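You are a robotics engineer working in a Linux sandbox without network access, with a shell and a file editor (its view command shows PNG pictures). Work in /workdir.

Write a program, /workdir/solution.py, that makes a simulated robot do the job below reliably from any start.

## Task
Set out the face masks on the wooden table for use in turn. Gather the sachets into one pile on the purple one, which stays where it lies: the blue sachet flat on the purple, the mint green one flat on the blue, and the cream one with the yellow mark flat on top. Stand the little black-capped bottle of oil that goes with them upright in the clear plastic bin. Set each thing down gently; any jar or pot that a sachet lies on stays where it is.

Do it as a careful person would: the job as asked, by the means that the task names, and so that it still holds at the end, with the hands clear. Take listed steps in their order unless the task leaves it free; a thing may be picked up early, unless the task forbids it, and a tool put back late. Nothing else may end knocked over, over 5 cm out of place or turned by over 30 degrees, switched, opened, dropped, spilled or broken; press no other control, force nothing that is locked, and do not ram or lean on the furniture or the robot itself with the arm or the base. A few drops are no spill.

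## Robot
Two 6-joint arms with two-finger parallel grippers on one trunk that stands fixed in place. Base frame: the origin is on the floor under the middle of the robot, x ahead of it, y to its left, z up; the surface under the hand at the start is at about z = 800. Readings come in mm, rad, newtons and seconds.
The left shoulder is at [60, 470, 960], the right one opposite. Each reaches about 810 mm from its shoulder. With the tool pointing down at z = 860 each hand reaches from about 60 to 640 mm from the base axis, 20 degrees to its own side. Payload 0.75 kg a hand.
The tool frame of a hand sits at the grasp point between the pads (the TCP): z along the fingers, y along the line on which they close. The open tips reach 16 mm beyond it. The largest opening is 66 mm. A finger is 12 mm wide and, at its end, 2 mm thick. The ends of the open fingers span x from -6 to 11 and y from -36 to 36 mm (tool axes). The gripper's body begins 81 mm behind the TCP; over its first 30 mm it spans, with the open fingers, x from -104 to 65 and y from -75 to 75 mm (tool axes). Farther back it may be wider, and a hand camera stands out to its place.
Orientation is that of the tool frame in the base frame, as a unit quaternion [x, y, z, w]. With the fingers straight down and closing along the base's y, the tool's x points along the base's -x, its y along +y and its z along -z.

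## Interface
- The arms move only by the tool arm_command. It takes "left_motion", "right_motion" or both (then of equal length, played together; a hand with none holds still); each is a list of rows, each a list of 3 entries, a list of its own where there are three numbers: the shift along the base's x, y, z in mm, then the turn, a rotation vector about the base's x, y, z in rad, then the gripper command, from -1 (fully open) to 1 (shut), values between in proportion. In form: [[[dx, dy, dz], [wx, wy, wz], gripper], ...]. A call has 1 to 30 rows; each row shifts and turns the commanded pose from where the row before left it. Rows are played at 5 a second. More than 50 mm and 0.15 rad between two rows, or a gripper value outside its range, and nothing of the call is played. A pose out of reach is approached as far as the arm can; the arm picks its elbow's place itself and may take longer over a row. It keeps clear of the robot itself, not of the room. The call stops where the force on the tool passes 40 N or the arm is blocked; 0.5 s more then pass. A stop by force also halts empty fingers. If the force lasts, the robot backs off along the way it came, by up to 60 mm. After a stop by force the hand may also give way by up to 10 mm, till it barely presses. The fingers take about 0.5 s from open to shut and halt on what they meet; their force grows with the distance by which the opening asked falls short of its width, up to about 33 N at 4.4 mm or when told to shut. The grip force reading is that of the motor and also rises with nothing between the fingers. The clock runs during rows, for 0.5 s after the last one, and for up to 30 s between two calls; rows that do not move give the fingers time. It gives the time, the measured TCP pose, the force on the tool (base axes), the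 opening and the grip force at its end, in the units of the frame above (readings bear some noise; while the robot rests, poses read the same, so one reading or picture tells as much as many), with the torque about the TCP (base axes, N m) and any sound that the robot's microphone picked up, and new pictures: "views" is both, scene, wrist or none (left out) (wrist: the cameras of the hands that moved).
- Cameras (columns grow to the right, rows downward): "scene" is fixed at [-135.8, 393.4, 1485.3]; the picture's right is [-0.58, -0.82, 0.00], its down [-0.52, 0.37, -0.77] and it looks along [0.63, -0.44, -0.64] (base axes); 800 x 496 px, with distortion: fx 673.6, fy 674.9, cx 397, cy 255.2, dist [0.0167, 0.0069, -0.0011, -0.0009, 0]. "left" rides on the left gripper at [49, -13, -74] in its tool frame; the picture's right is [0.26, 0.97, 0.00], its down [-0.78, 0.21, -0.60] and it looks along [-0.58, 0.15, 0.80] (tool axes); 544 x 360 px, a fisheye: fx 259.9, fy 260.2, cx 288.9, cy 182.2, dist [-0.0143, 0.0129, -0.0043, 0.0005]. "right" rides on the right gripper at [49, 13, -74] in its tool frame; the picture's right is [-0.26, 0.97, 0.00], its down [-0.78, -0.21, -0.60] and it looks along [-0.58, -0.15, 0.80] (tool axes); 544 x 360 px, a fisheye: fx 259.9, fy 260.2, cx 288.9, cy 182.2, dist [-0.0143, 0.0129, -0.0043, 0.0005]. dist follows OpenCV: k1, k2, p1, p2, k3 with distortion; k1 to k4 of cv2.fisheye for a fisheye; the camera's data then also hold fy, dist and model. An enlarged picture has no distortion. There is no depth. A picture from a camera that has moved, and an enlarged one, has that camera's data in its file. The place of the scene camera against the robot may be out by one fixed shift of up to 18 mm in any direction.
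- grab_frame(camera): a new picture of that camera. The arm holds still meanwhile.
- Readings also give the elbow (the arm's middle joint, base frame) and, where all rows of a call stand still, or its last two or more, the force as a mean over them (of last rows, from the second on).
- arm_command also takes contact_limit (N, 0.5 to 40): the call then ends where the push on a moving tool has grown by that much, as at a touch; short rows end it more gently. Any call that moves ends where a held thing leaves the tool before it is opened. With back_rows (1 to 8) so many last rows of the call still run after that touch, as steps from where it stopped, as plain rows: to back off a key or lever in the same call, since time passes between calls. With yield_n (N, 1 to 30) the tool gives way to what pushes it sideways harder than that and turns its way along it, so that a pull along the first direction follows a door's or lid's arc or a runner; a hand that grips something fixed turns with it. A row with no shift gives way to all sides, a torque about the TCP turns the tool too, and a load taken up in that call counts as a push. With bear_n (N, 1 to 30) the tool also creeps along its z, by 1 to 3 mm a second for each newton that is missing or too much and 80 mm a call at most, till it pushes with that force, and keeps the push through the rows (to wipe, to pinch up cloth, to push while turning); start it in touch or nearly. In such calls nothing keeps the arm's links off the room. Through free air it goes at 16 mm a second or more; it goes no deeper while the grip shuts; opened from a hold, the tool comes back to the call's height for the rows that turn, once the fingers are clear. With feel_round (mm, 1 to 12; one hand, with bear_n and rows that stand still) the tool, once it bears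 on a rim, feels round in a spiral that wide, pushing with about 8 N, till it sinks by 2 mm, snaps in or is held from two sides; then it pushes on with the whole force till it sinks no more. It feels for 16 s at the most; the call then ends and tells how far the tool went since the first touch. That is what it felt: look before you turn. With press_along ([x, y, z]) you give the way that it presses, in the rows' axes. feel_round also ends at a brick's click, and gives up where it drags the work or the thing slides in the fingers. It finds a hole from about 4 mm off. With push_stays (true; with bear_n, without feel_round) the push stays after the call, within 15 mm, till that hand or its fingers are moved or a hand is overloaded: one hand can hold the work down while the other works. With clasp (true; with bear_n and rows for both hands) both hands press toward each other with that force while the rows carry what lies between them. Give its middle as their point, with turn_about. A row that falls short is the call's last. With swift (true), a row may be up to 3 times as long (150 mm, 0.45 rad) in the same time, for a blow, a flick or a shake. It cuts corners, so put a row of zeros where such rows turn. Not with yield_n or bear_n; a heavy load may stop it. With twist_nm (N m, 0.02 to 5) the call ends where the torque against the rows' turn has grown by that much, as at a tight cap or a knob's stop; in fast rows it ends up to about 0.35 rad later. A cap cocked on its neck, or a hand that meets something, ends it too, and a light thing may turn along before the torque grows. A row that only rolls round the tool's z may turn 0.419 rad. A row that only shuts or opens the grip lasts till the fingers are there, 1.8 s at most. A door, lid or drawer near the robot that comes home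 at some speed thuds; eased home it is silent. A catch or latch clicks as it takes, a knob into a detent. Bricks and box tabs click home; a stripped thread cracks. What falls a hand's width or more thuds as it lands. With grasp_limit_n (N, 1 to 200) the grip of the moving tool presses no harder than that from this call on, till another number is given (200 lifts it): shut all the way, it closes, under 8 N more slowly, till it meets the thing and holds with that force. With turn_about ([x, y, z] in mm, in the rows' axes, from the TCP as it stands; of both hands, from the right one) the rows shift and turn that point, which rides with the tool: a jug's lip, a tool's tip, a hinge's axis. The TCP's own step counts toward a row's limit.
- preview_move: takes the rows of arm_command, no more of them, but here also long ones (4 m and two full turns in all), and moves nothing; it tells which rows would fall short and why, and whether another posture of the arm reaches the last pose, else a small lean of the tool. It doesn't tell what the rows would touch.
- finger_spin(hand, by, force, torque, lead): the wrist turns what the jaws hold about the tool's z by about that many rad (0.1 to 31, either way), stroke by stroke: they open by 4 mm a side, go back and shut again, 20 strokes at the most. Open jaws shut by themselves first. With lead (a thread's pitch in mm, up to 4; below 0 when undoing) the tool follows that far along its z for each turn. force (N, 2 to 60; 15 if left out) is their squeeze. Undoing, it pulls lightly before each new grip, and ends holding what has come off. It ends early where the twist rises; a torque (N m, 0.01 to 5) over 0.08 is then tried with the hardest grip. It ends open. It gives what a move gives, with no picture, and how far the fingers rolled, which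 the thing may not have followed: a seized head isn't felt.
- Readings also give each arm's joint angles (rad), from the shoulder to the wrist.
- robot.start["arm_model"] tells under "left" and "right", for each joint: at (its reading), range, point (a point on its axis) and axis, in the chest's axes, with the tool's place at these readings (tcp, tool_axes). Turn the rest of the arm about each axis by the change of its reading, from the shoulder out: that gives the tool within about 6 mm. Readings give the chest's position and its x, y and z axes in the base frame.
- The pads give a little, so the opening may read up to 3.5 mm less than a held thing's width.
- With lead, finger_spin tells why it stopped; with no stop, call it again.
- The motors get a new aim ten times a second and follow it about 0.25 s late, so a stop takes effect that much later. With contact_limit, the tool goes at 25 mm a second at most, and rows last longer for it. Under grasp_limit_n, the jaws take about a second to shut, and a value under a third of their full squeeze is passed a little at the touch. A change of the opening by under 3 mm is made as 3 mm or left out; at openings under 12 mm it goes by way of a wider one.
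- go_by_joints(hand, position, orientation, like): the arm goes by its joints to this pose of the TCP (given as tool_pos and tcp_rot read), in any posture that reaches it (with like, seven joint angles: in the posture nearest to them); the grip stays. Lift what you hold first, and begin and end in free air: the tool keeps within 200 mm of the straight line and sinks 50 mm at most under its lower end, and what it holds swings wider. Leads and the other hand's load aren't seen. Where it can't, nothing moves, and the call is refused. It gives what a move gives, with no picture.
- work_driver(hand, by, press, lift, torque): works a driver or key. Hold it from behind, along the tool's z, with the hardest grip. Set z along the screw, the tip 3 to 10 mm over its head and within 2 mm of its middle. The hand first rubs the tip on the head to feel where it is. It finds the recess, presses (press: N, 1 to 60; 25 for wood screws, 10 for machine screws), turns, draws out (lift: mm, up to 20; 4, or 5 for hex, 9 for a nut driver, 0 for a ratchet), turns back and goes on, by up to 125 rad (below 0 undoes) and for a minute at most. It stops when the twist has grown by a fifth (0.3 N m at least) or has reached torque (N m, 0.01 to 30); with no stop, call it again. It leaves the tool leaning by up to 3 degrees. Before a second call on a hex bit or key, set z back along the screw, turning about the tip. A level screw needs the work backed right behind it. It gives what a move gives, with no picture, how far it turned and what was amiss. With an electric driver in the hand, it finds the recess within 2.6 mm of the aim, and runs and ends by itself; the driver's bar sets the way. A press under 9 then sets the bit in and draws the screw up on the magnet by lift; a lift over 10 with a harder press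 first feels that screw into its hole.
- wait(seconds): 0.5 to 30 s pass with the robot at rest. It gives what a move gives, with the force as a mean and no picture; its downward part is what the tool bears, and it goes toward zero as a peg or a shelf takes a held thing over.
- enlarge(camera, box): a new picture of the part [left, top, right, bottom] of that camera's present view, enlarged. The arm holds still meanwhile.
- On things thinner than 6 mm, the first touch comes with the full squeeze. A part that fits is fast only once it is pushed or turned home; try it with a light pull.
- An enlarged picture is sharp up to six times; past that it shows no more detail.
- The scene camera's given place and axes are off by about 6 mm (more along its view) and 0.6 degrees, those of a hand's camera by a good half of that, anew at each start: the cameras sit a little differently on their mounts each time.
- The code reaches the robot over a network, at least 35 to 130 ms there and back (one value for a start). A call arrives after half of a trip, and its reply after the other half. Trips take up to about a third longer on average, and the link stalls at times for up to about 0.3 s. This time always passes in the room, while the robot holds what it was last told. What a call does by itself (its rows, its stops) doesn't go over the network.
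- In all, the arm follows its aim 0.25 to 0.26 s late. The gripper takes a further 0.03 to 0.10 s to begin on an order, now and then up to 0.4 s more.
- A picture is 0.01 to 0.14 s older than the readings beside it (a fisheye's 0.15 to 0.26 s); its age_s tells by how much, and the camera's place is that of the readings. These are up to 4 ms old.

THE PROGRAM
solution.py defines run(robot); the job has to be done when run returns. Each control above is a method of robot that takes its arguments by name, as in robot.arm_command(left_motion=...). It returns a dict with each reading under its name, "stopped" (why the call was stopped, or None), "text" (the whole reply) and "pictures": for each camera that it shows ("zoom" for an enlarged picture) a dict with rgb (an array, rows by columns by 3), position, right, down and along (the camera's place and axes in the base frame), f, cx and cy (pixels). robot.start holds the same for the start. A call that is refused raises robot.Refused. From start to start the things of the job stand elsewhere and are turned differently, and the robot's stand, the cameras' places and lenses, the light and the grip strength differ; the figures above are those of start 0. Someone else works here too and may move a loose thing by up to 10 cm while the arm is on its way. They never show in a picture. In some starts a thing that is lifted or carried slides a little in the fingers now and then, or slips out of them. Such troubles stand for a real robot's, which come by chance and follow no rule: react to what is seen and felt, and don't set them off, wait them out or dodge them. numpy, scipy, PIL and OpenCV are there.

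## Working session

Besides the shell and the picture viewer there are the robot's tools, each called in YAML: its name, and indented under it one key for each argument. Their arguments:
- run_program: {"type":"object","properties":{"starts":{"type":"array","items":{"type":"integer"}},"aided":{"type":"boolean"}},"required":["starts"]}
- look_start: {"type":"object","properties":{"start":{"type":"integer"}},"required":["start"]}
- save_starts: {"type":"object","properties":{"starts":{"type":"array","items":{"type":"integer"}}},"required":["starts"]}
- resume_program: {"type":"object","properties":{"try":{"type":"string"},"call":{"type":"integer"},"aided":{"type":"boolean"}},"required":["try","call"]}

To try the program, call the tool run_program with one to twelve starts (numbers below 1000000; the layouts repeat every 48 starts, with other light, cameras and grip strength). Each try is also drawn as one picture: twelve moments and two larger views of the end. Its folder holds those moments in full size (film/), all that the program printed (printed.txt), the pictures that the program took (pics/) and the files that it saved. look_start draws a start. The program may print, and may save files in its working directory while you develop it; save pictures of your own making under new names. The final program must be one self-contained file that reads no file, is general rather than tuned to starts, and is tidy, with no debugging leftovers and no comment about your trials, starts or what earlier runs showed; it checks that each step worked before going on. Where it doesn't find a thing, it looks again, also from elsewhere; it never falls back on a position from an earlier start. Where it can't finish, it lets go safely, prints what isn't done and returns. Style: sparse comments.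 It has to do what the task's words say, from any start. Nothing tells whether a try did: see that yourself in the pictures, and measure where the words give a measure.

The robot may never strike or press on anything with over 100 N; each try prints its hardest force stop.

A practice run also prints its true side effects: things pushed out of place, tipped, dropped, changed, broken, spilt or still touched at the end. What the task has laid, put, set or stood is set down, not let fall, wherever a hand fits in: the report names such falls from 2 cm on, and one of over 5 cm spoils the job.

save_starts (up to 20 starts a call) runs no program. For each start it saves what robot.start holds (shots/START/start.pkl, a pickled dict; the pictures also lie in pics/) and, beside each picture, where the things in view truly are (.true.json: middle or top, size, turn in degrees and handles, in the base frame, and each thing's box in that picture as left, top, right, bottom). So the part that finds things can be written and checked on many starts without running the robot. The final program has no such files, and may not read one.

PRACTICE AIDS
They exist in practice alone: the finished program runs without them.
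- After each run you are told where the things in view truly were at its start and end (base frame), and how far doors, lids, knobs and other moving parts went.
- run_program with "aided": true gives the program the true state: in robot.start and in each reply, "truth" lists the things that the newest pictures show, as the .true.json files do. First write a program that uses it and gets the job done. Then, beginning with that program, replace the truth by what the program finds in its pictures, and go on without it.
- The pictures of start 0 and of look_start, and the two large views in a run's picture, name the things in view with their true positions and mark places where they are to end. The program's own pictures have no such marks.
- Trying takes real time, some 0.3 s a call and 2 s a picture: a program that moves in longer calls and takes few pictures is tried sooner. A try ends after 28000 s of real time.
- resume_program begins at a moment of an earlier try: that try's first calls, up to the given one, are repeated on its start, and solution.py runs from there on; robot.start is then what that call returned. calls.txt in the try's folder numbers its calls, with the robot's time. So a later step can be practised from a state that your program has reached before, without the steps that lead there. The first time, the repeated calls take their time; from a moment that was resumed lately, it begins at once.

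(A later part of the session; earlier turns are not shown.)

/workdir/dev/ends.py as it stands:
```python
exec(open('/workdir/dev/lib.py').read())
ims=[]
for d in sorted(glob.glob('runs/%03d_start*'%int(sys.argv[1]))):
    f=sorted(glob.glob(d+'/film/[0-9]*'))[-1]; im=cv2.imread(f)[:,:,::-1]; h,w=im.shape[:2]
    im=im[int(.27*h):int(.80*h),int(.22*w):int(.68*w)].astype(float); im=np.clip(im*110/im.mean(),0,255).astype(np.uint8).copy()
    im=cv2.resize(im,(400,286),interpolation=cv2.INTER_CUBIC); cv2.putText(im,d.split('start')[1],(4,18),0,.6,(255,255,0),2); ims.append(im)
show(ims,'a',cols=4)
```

View /workdir/view/a.png

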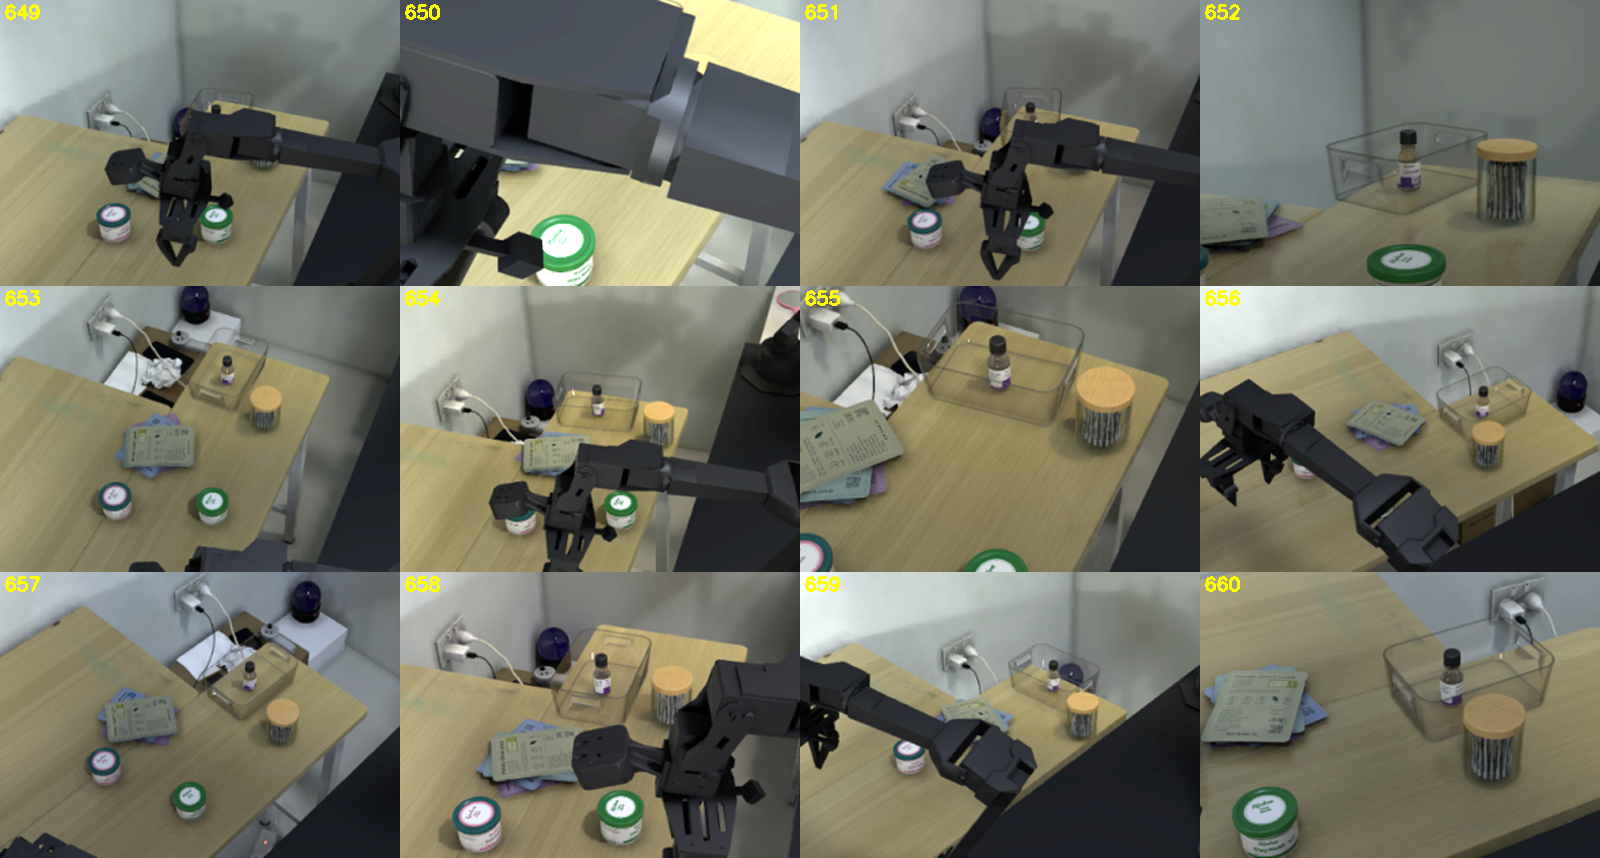

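run_program:
  starts: [661,662,663,664,665,666,667,668,669,670,671,673]

```text
start 661: the program ran to its end; ended at 322 s after 181 calls; force stops 0; side effects: none; picture: runs/129_start661/film.png
truly, at the start (base frame, mm): oil dropper bottle middle [400.0, 74.0, 840.0], turned -90.0 degrees; clear organiser bin top [522.0, -176.0, 803.0], turned 167.0 degrees; face mask sachet middle [370.0, -66.0, 897.0], turned -90.0 degrees; face mask sachet middle [609.0, 52.0, 802.0], turned 14.0 degrees; face mask sachet middle [580.0, 284.0, 855.0], turned -90.0 degrees; face mask sachet middle [380.0, 214.0, 855.0], turned -90.0 degrees; cotton bud pot middle [370.0, -66.0, 847.0], turned -90.0 degrees; clay mask jar middle [380.0, 214.0, 825.0], turned -90.0 degrees; lid middle [400.0, 74.0, 874.0], turned -90.0 degrees; clear organiser bin middle [522.0, -176.0, 837.0], turned 167.0 degrees
truly, at the end (base frame, mm): oil dropper bottle middle [530.0, -155.0, 843.0], turned -59.0 degrees; clear organiser bin top [522.0, -176.0, 803.0], turned 167.0 degrees; face mask sachet middle [607.0, 49.0, 807.0]; face mask sachet middle [609.0, 52.0, 802.0], turned 14.0 degrees; face mask sachet middle [609.0, 41.0, 811.0]; face mask sachet middle [609.0, 41.0, 815.0]; lid middle [380.0, 213.0, 848.0], turned -90.0 degrees; clay mask jar middle [380.0, 213.0, 825.0], turned -90.0 degrees
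Done: the sachets are piled and the bottle stands in the bin.

start 662: the program ran to its end; ended at 304 s after 178 calls; force stops 0; side effects: none; picture: runs/129_start662/film.png
truly, at the start (base frame, mm): oil dropper bottle middle [400.0, 63.0, 840.0], turned -90.0 degrees; clear organiser bin top [529.0, -134.0, 803.0], turned -173.0 degrees; face mask sachet middle [370.0, -77.0, 897.0], turned -90.0 degrees; face mask sachet middle [583.0, 86.0, 802.0], turned -52.0 degrees; face mask sachet middle [580.0, 273.0, 855.0], turned -90.0 degrees; face mask sachet middle [380.0, 203.0, 855.0], turned -90.0 degrees; clay mask jar middle [380.0, 203.0, 825.0], turned -90.0 degrees; cotton bud pot middle [370.0, -77.0, 847.0], turned -90.0 degrees; lid middle [400.0, 63.0, 874.0], turned -90.0 degrees; clear organiser bin middle [529.0, -134.0, 837.0], turned -173.0 degrees
truly, at the end (base frame, mm): oil dropper bottle middle [526.0, -132.0, 843.0], turned -127.0 degrees; clear organiser bin top [529.0, -134.0, 803.0], turned -173.0 degrees; face mask sachet middle [590.0, 76.0, 807.0]; face mask sachet middle [583.0, 86.0, 802.0], turned -52.0 degrees; face mask sachet middle [587.0, 81.0, 811.0]; face mask sachet middle [584.0, 81.0, 815.0]; lid middle [380.0, 203.0, 848.0], turned -90.0 degrees
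truly, parts that move: dial turns from 0 (shut) to 355 (open) degrees: 0 at the start, 0 to 0 on the way, 0 at the end
Done: the sachets are piled and the bottle stands in the bin.

start 663: the program ran to its end; ended at 344 s after 189 calls; force stops 0; side effects: none; picture: runs/129_start663/film.png
truly, at the start (base frame, mm): oil dropper bottle middle [348.0, -10.0, 840.0], turned -90.0 degrees; clear organiser bin top [517.0, -160.0, 803.0], turned -95.0 degrees; face mask sachet middle [318.0, -150.0, 897.0], turned -90.0 degrees; face mask sachet middle [556.0, 58.0, 802.0], turned 127.0 degrees; face mask sachet middle [528.0, 200.0, 855.0], turned -90.0 degrees; face mask sachet middle [328.0, 130.0, 855.0], turned -90.0 degrees; cotton bud pot middle [318.0, -150.0, 847.0], turned -90.0 degrees; lid middle [348.0, -10.0, 874.0], turned -90.0 degrees; clay mask jar middle [328.0, 130.0, 825.0], turned -90.0 degrees; clear organiser bin middle [517.0, -160.0, 837.0], turned -95.0 degrees; face cream jar middle [528.0, 200.0, 825.0], turned -90.0 degrees
truly, at the end (base frame, mm): oil dropper bottle middle [514.0, -155.0, 843.0], turned -84.0 degrees; clear organiser bin top [514.0, -159.0, 803.0], turned -95.0 degrees; face mask sachet middle [545.0, 57.0, 806.0]; face mask sachet middle [556.0, 58.0, 802.0], turned 127.0 degrees; face mask sachet middle [556.0, 54.0, 811.0]; face mask sachet middle [555.0, 62.0, 815.0]
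Done: the sachets are piled and the bottle stands in the bin.

start 664: the program ran to its end; ended at 327 s after 185 calls; force stops 0; side effects: none; picture: runs/129_start664/film.png
truly, at the start (base frame, mm): oil dropper bottle middle [350.0, -117.0, 840.0], turned -90.0 degrees; clear organiser bin top [469.0, -298.0, 803.0], turned 173.0 degrees; face mask sachet middle [320.0, -257.0, 897.0], turned -90.0 degrees; face mask sachet middle [617.0, -80.0, 802.0], turned -100.0 degrees; face mask sachet middle [530.0, 93.0, 855.0], turned -90.0 degrees; face mask sachet middle [330.0, 23.0, 855.0], turned -90.0 degrees; clay mask jar middle [330.0, 23.0, 825.0], turned -90.0 degrees; cotton bud pot middle [320.0, -257.0, 847.0], turned -90.0 degrees; lid middle [350.0, -117.0, 874.0], turned -90.0 degrees; clear organiser bin middle [469.0, -298.0, 837.0], turned 173.0 degrees
truly, at the end (base frame, mm): oil dropper bottle middle [470.0, -299.0, 843.0], turned -128.0 degrees; clear organiser bin top [469.0, -298.0, 803.0], turned 173.0 degrees; face mask sachet middle [600.0, -87.0, 807.0]; face mask sachet middle [617.0, -80.0, 802.0], turned -100.0 degrees; face mask sachet middle [610.0, -79.0, 811.0]; face mask sachet middle [606.0, -71.0, 815.0]; lid middle [470.0, -299.0, 877.0], turned -128.0 degrees; cotton bud pot middle [320.0, -256.0, 847.0], turned -90.0 degrees; clear organiser bin middle [469.0, -298.0, 837.0], turned 173.0 degrees
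Done: the sachets are piled and the bottle stands in the bin.

start 665: the program ran to its end; ended at 328 s after 183 calls; force stops 0; side effects: none; picture: runs/129_start665/film.png
truly, at the start (base frame, mm): oil dropper bottle middle [383.0, -60.0, 840.0], turned -90.0 degrees; clear organiser bin top [526.0, -259.0, 803.0], turned -158.0 degrees; face mask sachet middle [353.0, -200.0, 897.0], turned -90.0 degrees; face mask sachet middle [586.0, -9.0, 802.0], turned -142.0 degrees; face mask sachet middle [563.0, 150.0, 855.0], turned -90.0 degrees; face mask sachet middle [363.0, 80.0, 855.0], turned -90.0 degrees; clay mask jar middle [363.0, 80.0, 825.0], turned -90.0 degrees; lid middle [383.0, -60.0, 874.0], turned -90.0 degrees; cotton bud pot middle [353.0, -200.0, 847.0], turned -90.0 degrees; face cream jar middle [563.0, 150.0, 825.0], turned -90.0 degrees; clear organiser bin middle [526.0, -259.0, 837.0], turned -158.0 degrees
truly, at the end (base frame, mm): oil dropper bottle middle [533.0, -263.0, 843.0], turned -116.0 degrees; clear organiser bin top [528.0, -267.0, 803.0], turned -158.0 degrees; face mask sachet middle [599.0, -18.0, 807.0]; face mask sachet middle [586.0, -9.0, 802.0], turned -142.0 degrees; face mask sachet middle [583.0, -5.0, 810.0]; face mask sachet middle [583.0, -9.0, 814.0]; cotton bud pot middle [353.0, -200.0, 847.0], turned -90.0 degrees; lid middle [533.0, -263.0, 877.0], turned -116.0 degrees; dial middle [0.0, -770.0, 868.0], turned to 0.0 degrees (shut 0.0, open 355.0)
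truly, parts that move: dial turns from 0 (shut) to 355 (open) degrees: 0 at the start, 0 to 0 on the way, 0 at the end
Done: the sachets are piled and the bottle stands in the bin.

start 666: the program ran to its end; ended at 376 s after 214 calls; force stops 0; side effects: none; picture: runs/129_start666/film.png
truly, at the start (base frame, mm): oil dropper bottle middle [400.0, 155.0, 840.0], turned -90.0 degrees; clear organiser bin top [517.0, -124.0, 803.0], turned 86.0 degrees; face mask sachet middle [370.0, 15.0, 897.0], turned -90.0 degrees; face mask sachet middle [618.0, 98.0, 802.0], turned -87.0 degrees; face mask sachet middle [580.0, 365.0, 855.0], turned -90.0 degrees; face mask sachet middle [380.0, 295.0, 855.0], turned -90.0 degrees; cotton bud pot middle [370.0, 15.0, 847.0], turned -90.0 degrees; lid middle [400.0, 155.0, 874.0], turned -90.0 degrees; clear organiser bin middle [517.0, -124.0, 837.0], turned 86.0 degrees; clay mask jar middle [380.0, 295.0, 825.0], turned -90.0 degrees
truly, at the end (base frame, mm): oil dropper bottle middle [510.0, -99.0, 843.0], turned -53.0 degrees; clear organiser bin top [517.0, -124.0, 803.0], turned 86.0 degrees; face mask sachet middle [615.0, 92.0, 807.0]; face mask sachet middle [618.0, 98.0, 802.0], turned -87.0 degrees; face mask sachet middle [617.0, 93.0, 811.0]; face mask sachet middle [622.0, 98.0, 815.0]; lid middle [380.0, 295.0, 848.0], turned -90.0 degrees; clay mask jar middle [380.0, 295.0, 825.0], turned -90.0 degrees; lid middle [580.0, 364.0, 848.0], turned -90.0 degrees; face cream jar middle [580.0, 364.0, 825.0], turned -90.0 degrees; dial middle [-50.0, -720.0, 868.0], turned to 0.0 degrees (shut 0.0, open 355.0)
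truly, parts that move: dial turns from 0 (shut) to 355 (open) degrees: 0 at the start, 0 to 0 on the way, 0 at the end
Done: the sachets are piled and the bottle stands in the bin.

start 667: the program ran to its end; ended at 383 s after 211 calls; force stops 0; side effects: none; picture: runs/129_start667/film.png
truly, at the start (base frame, mm): oil dropper bottle middle [450.0, 121.0, 840.0], turned -90.0 degrees; clear organiser bin top [592.0, -66.0, 803.0], turned -177.0 degrees; face mask sachet middle [420.0, -19.0, 897.0], turned -90.0 degrees; face mask sachet middle [646.0, 169.0, 802.0], turned -170.0 degrees; face mask sachet middle [630.0, 331.0, 855.0], turned -90.0 degrees; face mask sachet middle [430.0, 261.0, 855.0], turned -90.0 degrees; cotton bud pot middle [420.0, -19.0, 847.0], turned -90.0 degrees; lid middle [450.0, 121.0, 874.0], turned -90.0 degrees; clay mask jar middle [430.0, 261.0, 825.0], turned -90.0 degrees; clear organiser bin middle [592.0, -66.0, 837.0], turned -177.0 degrees
truly, at the end (base frame, mm): oil dropper bottle middle [598.0, -94.0, 843.0], turned -96.0 degrees; clear organiser bin top [592.0, -66.0, 803.0], turned -177.0 degrees; face mask sachet middle [649.0, 169.0, 807.0]; face mask sachet middle [646.0, 169.0, 802.0], turned -170.0 degrees; face mask sachet middle [646.0, 171.0, 811.0]; face mask sachet middle [647.0, 170.0, 815.0]; lid middle [430.0, 261.0, 848.0], turned -90.0 degrees; clay mask jar middle [430.0, 261.0, 825.0], turned -90.0 degrees; dial middle [0.0, -770.0, 868.0], turned to 0.0 degrees (shut 0.0, open 355.0)
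truly, parts that move: dial turns from 0 (shut) to 355 (open) degrees: 0 at the start, 0 to 0 on the way, 0 at the end
Done: the sachets are piled and the bottle stands in the bin.

start 668: the program ran to its end; ended at 400 s after 224 calls; force stops 0; side effects: none; picture: runs/129_start668/film.png
truly, at the start (base frame, mm): oil dropper bottle middle [450.0, 64.0, 840.0], turned -90.0 degrees; clear organiser bin top [573.0, -103.0, 803.0], turned 161.0 degrees; face mask sachet middle [420.0, -76.0, 897.0], turned -90.0 degrees; face mask sachet middle [648.0, 115.0, 802.0], turned -176.0 degrees; face mask sachet middle [630.0, 274.0, 855.0], turned -90.0 degrees; face mask sachet middle [430.0, 204.0, 855.0], turned -90.0 degrees; cotton bud pot middle [420.0, -76.0, 847.0], turned -90.0 degrees; clay mask jar middle [430.0, 204.0, 825.0], turned -90.0 degrees; lid middle [450.0, 64.0, 874.0], turned -90.0 degrees; face cream jar middle [630.0, 274.0, 825.0], turned -90.0 degrees; clear organiser bin middle [573.0, -103.0, 837.0], turned 161.0 degrees
truly, at the end (base frame, mm): oil dropper bottle middle [583.0, -80.0, 843.0], turned -81.0 degrees; clear organiser bin top [572.0, -103.0, 803.0], turned 161.0 degrees; face mask sachet middle [632.0, 105.0, 807.0]; face mask sachet middle [648.0, 115.0, 802.0], turned -176.0 degrees; face mask sachet middle [628.0, 120.0, 810.0]; face mask sachet middle [638.0, 116.0, 815.0]; dial middle [0.0, -720.0, 868.0], turned to 0.0 degrees (shut 0.0, open 355.0); kitchen timer middle [0.0, -720.0, 837.0], turned -170.0 degrees
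truly, parts that move: dial turns from 0 (shut) to 355 (open) degrees: 0 at the start, 0 to 0 on the way, 0 at the end
Setback: the fingers are not well round the bottle
Done: the sachets are piled and the bottle stands in the bin.

start 669: the program ran to its end; ended at 322 s after 181 calls; force stops 0; side effects: none; picture: runs/129_start669/film.png
truly, at the start (base frame, mm): oil dropper bottle middle [350.0, 25.0, 840.0], turned -90.0 degrees; clear organiser bin top [480.0, -165.0, 803.0], turned 0.0 degrees; face mask sachet middle [320.0, -115.0, 897.0], turned -90.0 degrees; face mask sachet middle [585.0, 68.0, 802.0], turned -155.0 degrees; face mask sachet middle [530.0, 235.0, 855.0], turned -90.0 degrees; face mask sachet middle [330.0, 165.0, 855.0], turned -90.0 degrees; cotton bud pot middle [320.0, -115.0, 847.0], turned -90.0 degrees; lid middle [350.0, 25.0, 874.0], turned -90.0 degrees; clear organiser bin middle [480.0, -165.0, 837.0], turned 0.0 degrees; clay mask jar middle [330.0, 165.0, 825.0], turned -90.0 degrees; face cream jar middle [530.0, 235.0, 825.0], turned -90.0 degrees
truly, at the end (base frame, mm): oil dropper bottle middle [485.0, -164.0, 843.0], turned -137.0 degrees; clear organiser bin top [480.0, -165.0, 803.0], turned 0.0 degrees; face mask sachet middle [596.0, 65.0, 807.0]; face mask sachet middle [585.0, 68.0, 802.0], turned -155.0 degrees; face mask sachet middle [596.0, 67.0, 811.0]; face mask sachet middle [594.0, 67.0, 815.0]
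Done: the sachets are piled and the bottle stands in the bin.

start 670: the program ran to its end; ended at 371 s after 199 calls; force stops 0; side effects: none; picture: runs/129_start670/film.png
truly, at the start (base frame, mm): oil dropper bottle middle [400.0, 101.0, 840.0], turned -90.0 degrees; clear organiser bin top [501.0, -153.0, 803.0], turned 3.0 degrees; face mask sachet middle [370.0, -39.0, 897.0], turned -90.0 degrees; face mask sachet middle [578.0, 159.0, 802.0], turned -180.0 degrees; face mask sachet middle [580.0, 311.0, 855.0], turned -90.0 degrees; face mask sachet middle [380.0, 241.0, 855.0], turned -90.0 degrees; clay mask jar middle [380.0, 241.0, 825.0], turned -90.0 degrees; cotton bud pot middle [370.0, -39.0, 847.0], turned -90.0 degrees; lid middle [400.0, 101.0, 874.0], turned -90.0 degrees; face cream jar middle [580.0, 311.0, 825.0], turned -90.0 degrees; clear organiser bin middle [501.0, -153.0, 837.0], turned 3.0 degrees
truly, at the end (base frame, mm): oil dropper bottle middle [500.0, -147.0, 843.0], turned -142.0 degrees; clear organiser bin top [501.0, -153.0, 803.0], turned 3.0 degrees; face mask sachet middle [580.0, 143.0, 807.0]; face mask sachet middle [572.0, 162.0, 802.0], turned -180.0 degrees; face mask sachet middle [582.0, 143.0, 811.0]; face mask sachet middle [582.0, 147.0, 815.0]; lid middle [380.0, 238.0, 848.0], turned -90.0 degrees; clay mask jar middle [380.0, 238.0, 825.0], turned -90.0 degrees; lid middle [580.0, 308.0, 848.0], turned -90.0 degrees
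truly, parts that move: dial turns from 0 (shut) to 355 (open) degrees: 0 at the start, 0 to 0 on the way, 0 at the end
Done: the sachets are piled and the bottle stands in the bin.

start 671: the program ran to its end; ended at 393 s after 225 calls; force stops 0; side effects: none; picture: runs/129_start671/film.png
truly, at the start (base frame, mm): oil dropper bottle middle [350.0, 182.0, 840.0], turned -90.0 degrees; clear organiser bin top [454.0, -113.0, 803.0], turned 76.0 degrees; face mask sachet middle [320.0, 42.0, 897.0], turned -90.0 degrees; face mask sachet middle [515.0, 195.0, 802.0], turned -64.0 degrees; face mask sachet middle [530.0, 392.0, 855.0], turned -90.0 degrees; face mask sachet middle [330.0, 322.0, 855.0], turned -90.0 degrees; cotton bud pot middle [320.0, 42.0, 847.0], turned -90.0 degrees; lid middle [350.0, 182.0, 874.0], turned -90.0 degrees; clay mask jar middle [330.0, 322.0, 825.0], turned -90.0 degrees; clear organiser bin middle [454.0, -113.0, 837.0], turned 76.0 degrees
truly, at the end (base frame, mm): oil dropper bottle middle [457.0, -114.0, 843.0], turned -30.0 degrees; clear organiser bin top [452.0, -111.0, 803.0], turned 76.0 degrees; face mask sachet middle [515.0, 199.0, 807.0]; face mask sachet middle [515.0, 195.0, 802.0], turned -64.0 degrees; face mask sachet middle [514.0, 201.0, 811.0]; face mask sachet middle [514.0, 197.0, 815.0]; lid middle [330.0, 322.0, 848.0], turned -90.0 degrees; clay mask jar middle [330.0, 322.0, 825.0], turned -90.0 degrees; lid middle [530.0, 390.0, 848.0], turned -90.0 degrees; face cream jar middle [530.0, 390.0, 825.0], turned -90.0 degrees
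Done: the sachets are piled and the bottle stands in the bin.

start 673: the program ran to its end; ended at 353 s after 203 calls; force stops 0; side effects: none; picture: runs/129_start673/film.png
truly, at the start (base frame, mm): oil dropper bottle middle [400.0, 49.0, 840.0], turned -90.0 degrees; clear organiser bin top [535.0, -164.0, 803.0], turned 178.0 degrees; face mask sachet middle [370.0, -91.0, 897.0], turned -90.0 degrees; face mask sachet middle [559.0, 69.0, 802.0], turned -168.0 degrees; face mask sachet middle [580.0, 259.0, 855.0], turned -90.0 degrees; face mask sachet middle [380.0, 189.0, 855.0], turned -90.0 degrees; cotton bud pot middle [370.0, -91.0, 847.0], turned -90.0 degrees; lid middle [400.0, 49.0, 874.0], turned -90.0 degrees; clay mask jar middle [380.0, 189.0, 825.0], turned -90.0 degrees; clear organiser bin middle [535.0, -164.0, 837.0], turned 178.0 degrees
truly, at the end (base frame, mm): oil dropper bottle middle [538.0, -161.0, 843.0], turned -143.0 degrees; clear organiser bin top [535.0, -164.0, 803.0], turned 178.0 degrees; face mask sachet middle [558.0, 68.0, 807.0]; face mask sachet middle [559.0, 69.0, 802.0], turned -168.0 degrees; face mask sachet middle [559.0, 72.0, 810.0]; face mask sachet middle [558.0, 71.0, 814.0]; dial middle [-50.0, -720.0, 868.0], turned to 0.0 degrees (shut 0.0, open 355.0)
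truly, parts that move: dial turns from 0 (shut) to 355 (open) degrees: 0 at the start, 0 to 0 on the way, 0 at the end
Done: the sachets are piled and the bottle stands in the bin.
```

```bash
cd /workdir && python dev/ends.py 129; md5sum solution.py dev/final_128.py; grep -n "open(\|pickle\|truth\|import \|#" solution.py | head -80; python -m pyflakes solution.py 2>&1 | head; awk 'length>120' solution.py | wc -l
```

```text
96be17b611de40943f2e210e46f5df06  solution.py
96be17b611de40943f2e210e46f5df06  dev/final_128.py
2:import re
3:from collections import deque, namedtuple
4:from contextlib import suppress
5:from functools import partial
6:from itertools import product
8:import cv2
9:import numpy as np
10:from scipy.spatial.transform import Rotation
12:# Sizes of the things, in mm. A thing's place is [x, y, z, yaw of its long side].
68:# ---------------------------------------------------------------- kinematics
105:# A waypoint is [x, y, z of the fingertips' middle, heading, pitch below level, opening].
106:# A hold tells which hand is meant and how it is rolled about its fingers.
136:# ---------------------------------------------------------------- moving an arm
138:# The opening that holds a sachet lightly; under the full squeeze it would twist in the fingers.
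140:# Fingers that shut any further than this on the bottle follow its shoulder when it slides, and squeeze it out.
211:        # A pad of a light pinch may lose touch for a moment, which the robot takes for a lost hold.
321:# ---------------------------------------------------------------- seeing
323:# Colours as log(R/G), log(B/G), counted from the table's wood.
533:# ---------------------------------------------------------------- the estimate of the scene
615:# ---------------------------------------------------------------- searching the table
728:# ---------------------------------------------------------------- planning
970:            # A corner that catches on the way down turns the sachet in the fingers, so that part needs more room.
1179:# ---------------------------------------------------------------- the job
1242:    # ---- looking
1359:            # The flatter the line of sight to the cap, the less it tells about the distance.
1418:    # ---- the sachets
1530:    # ---- the bottle
1592:    # ---- setbacks
python3.13: No module named pyflakes
0
```

View /workdir/view/a.png

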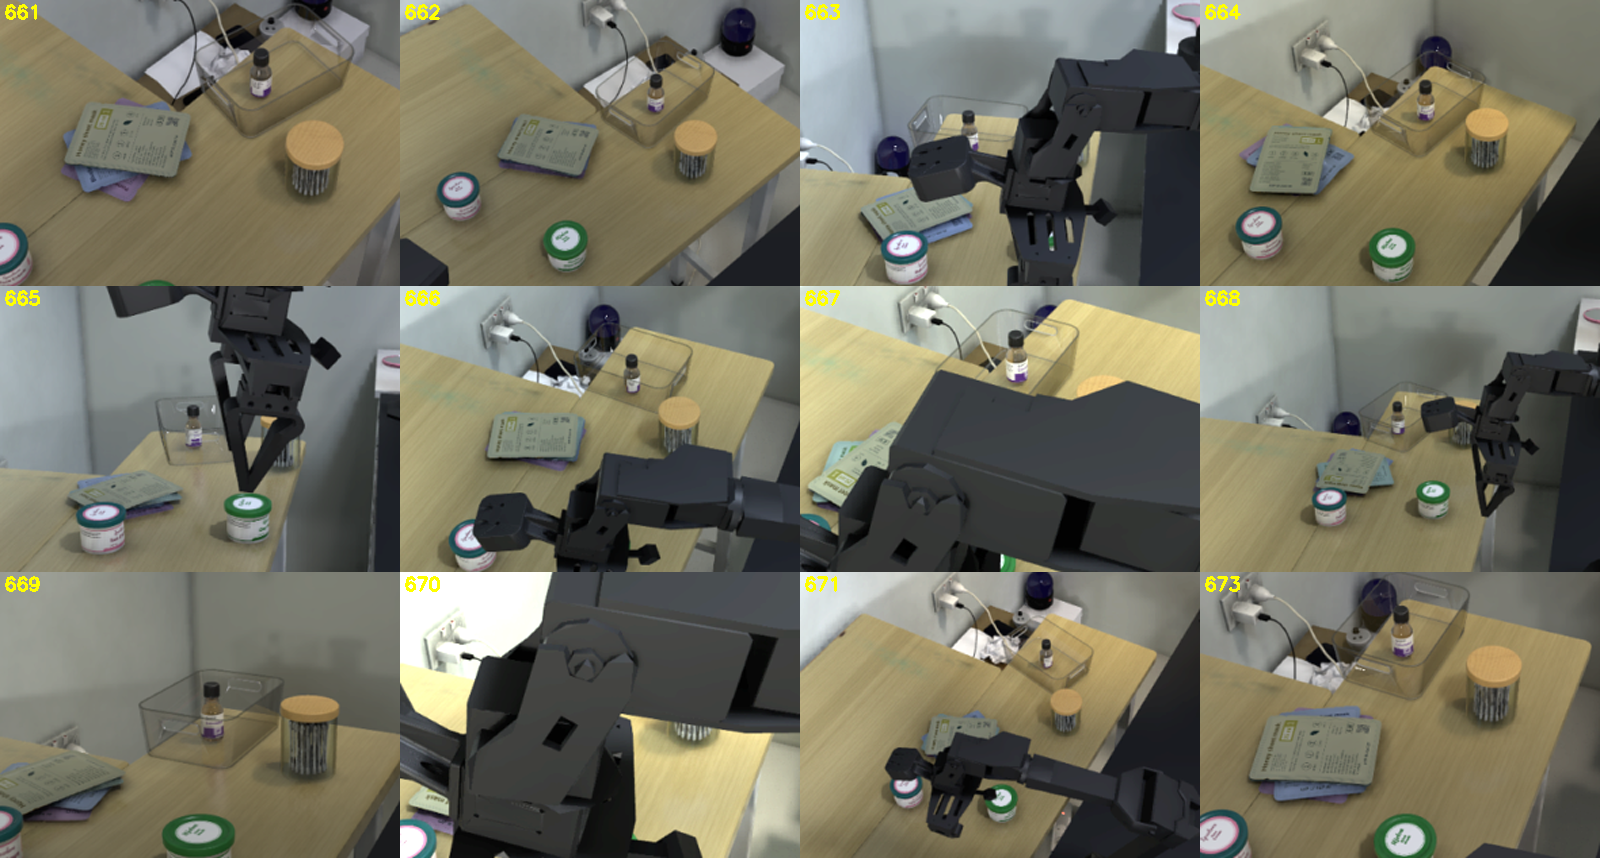

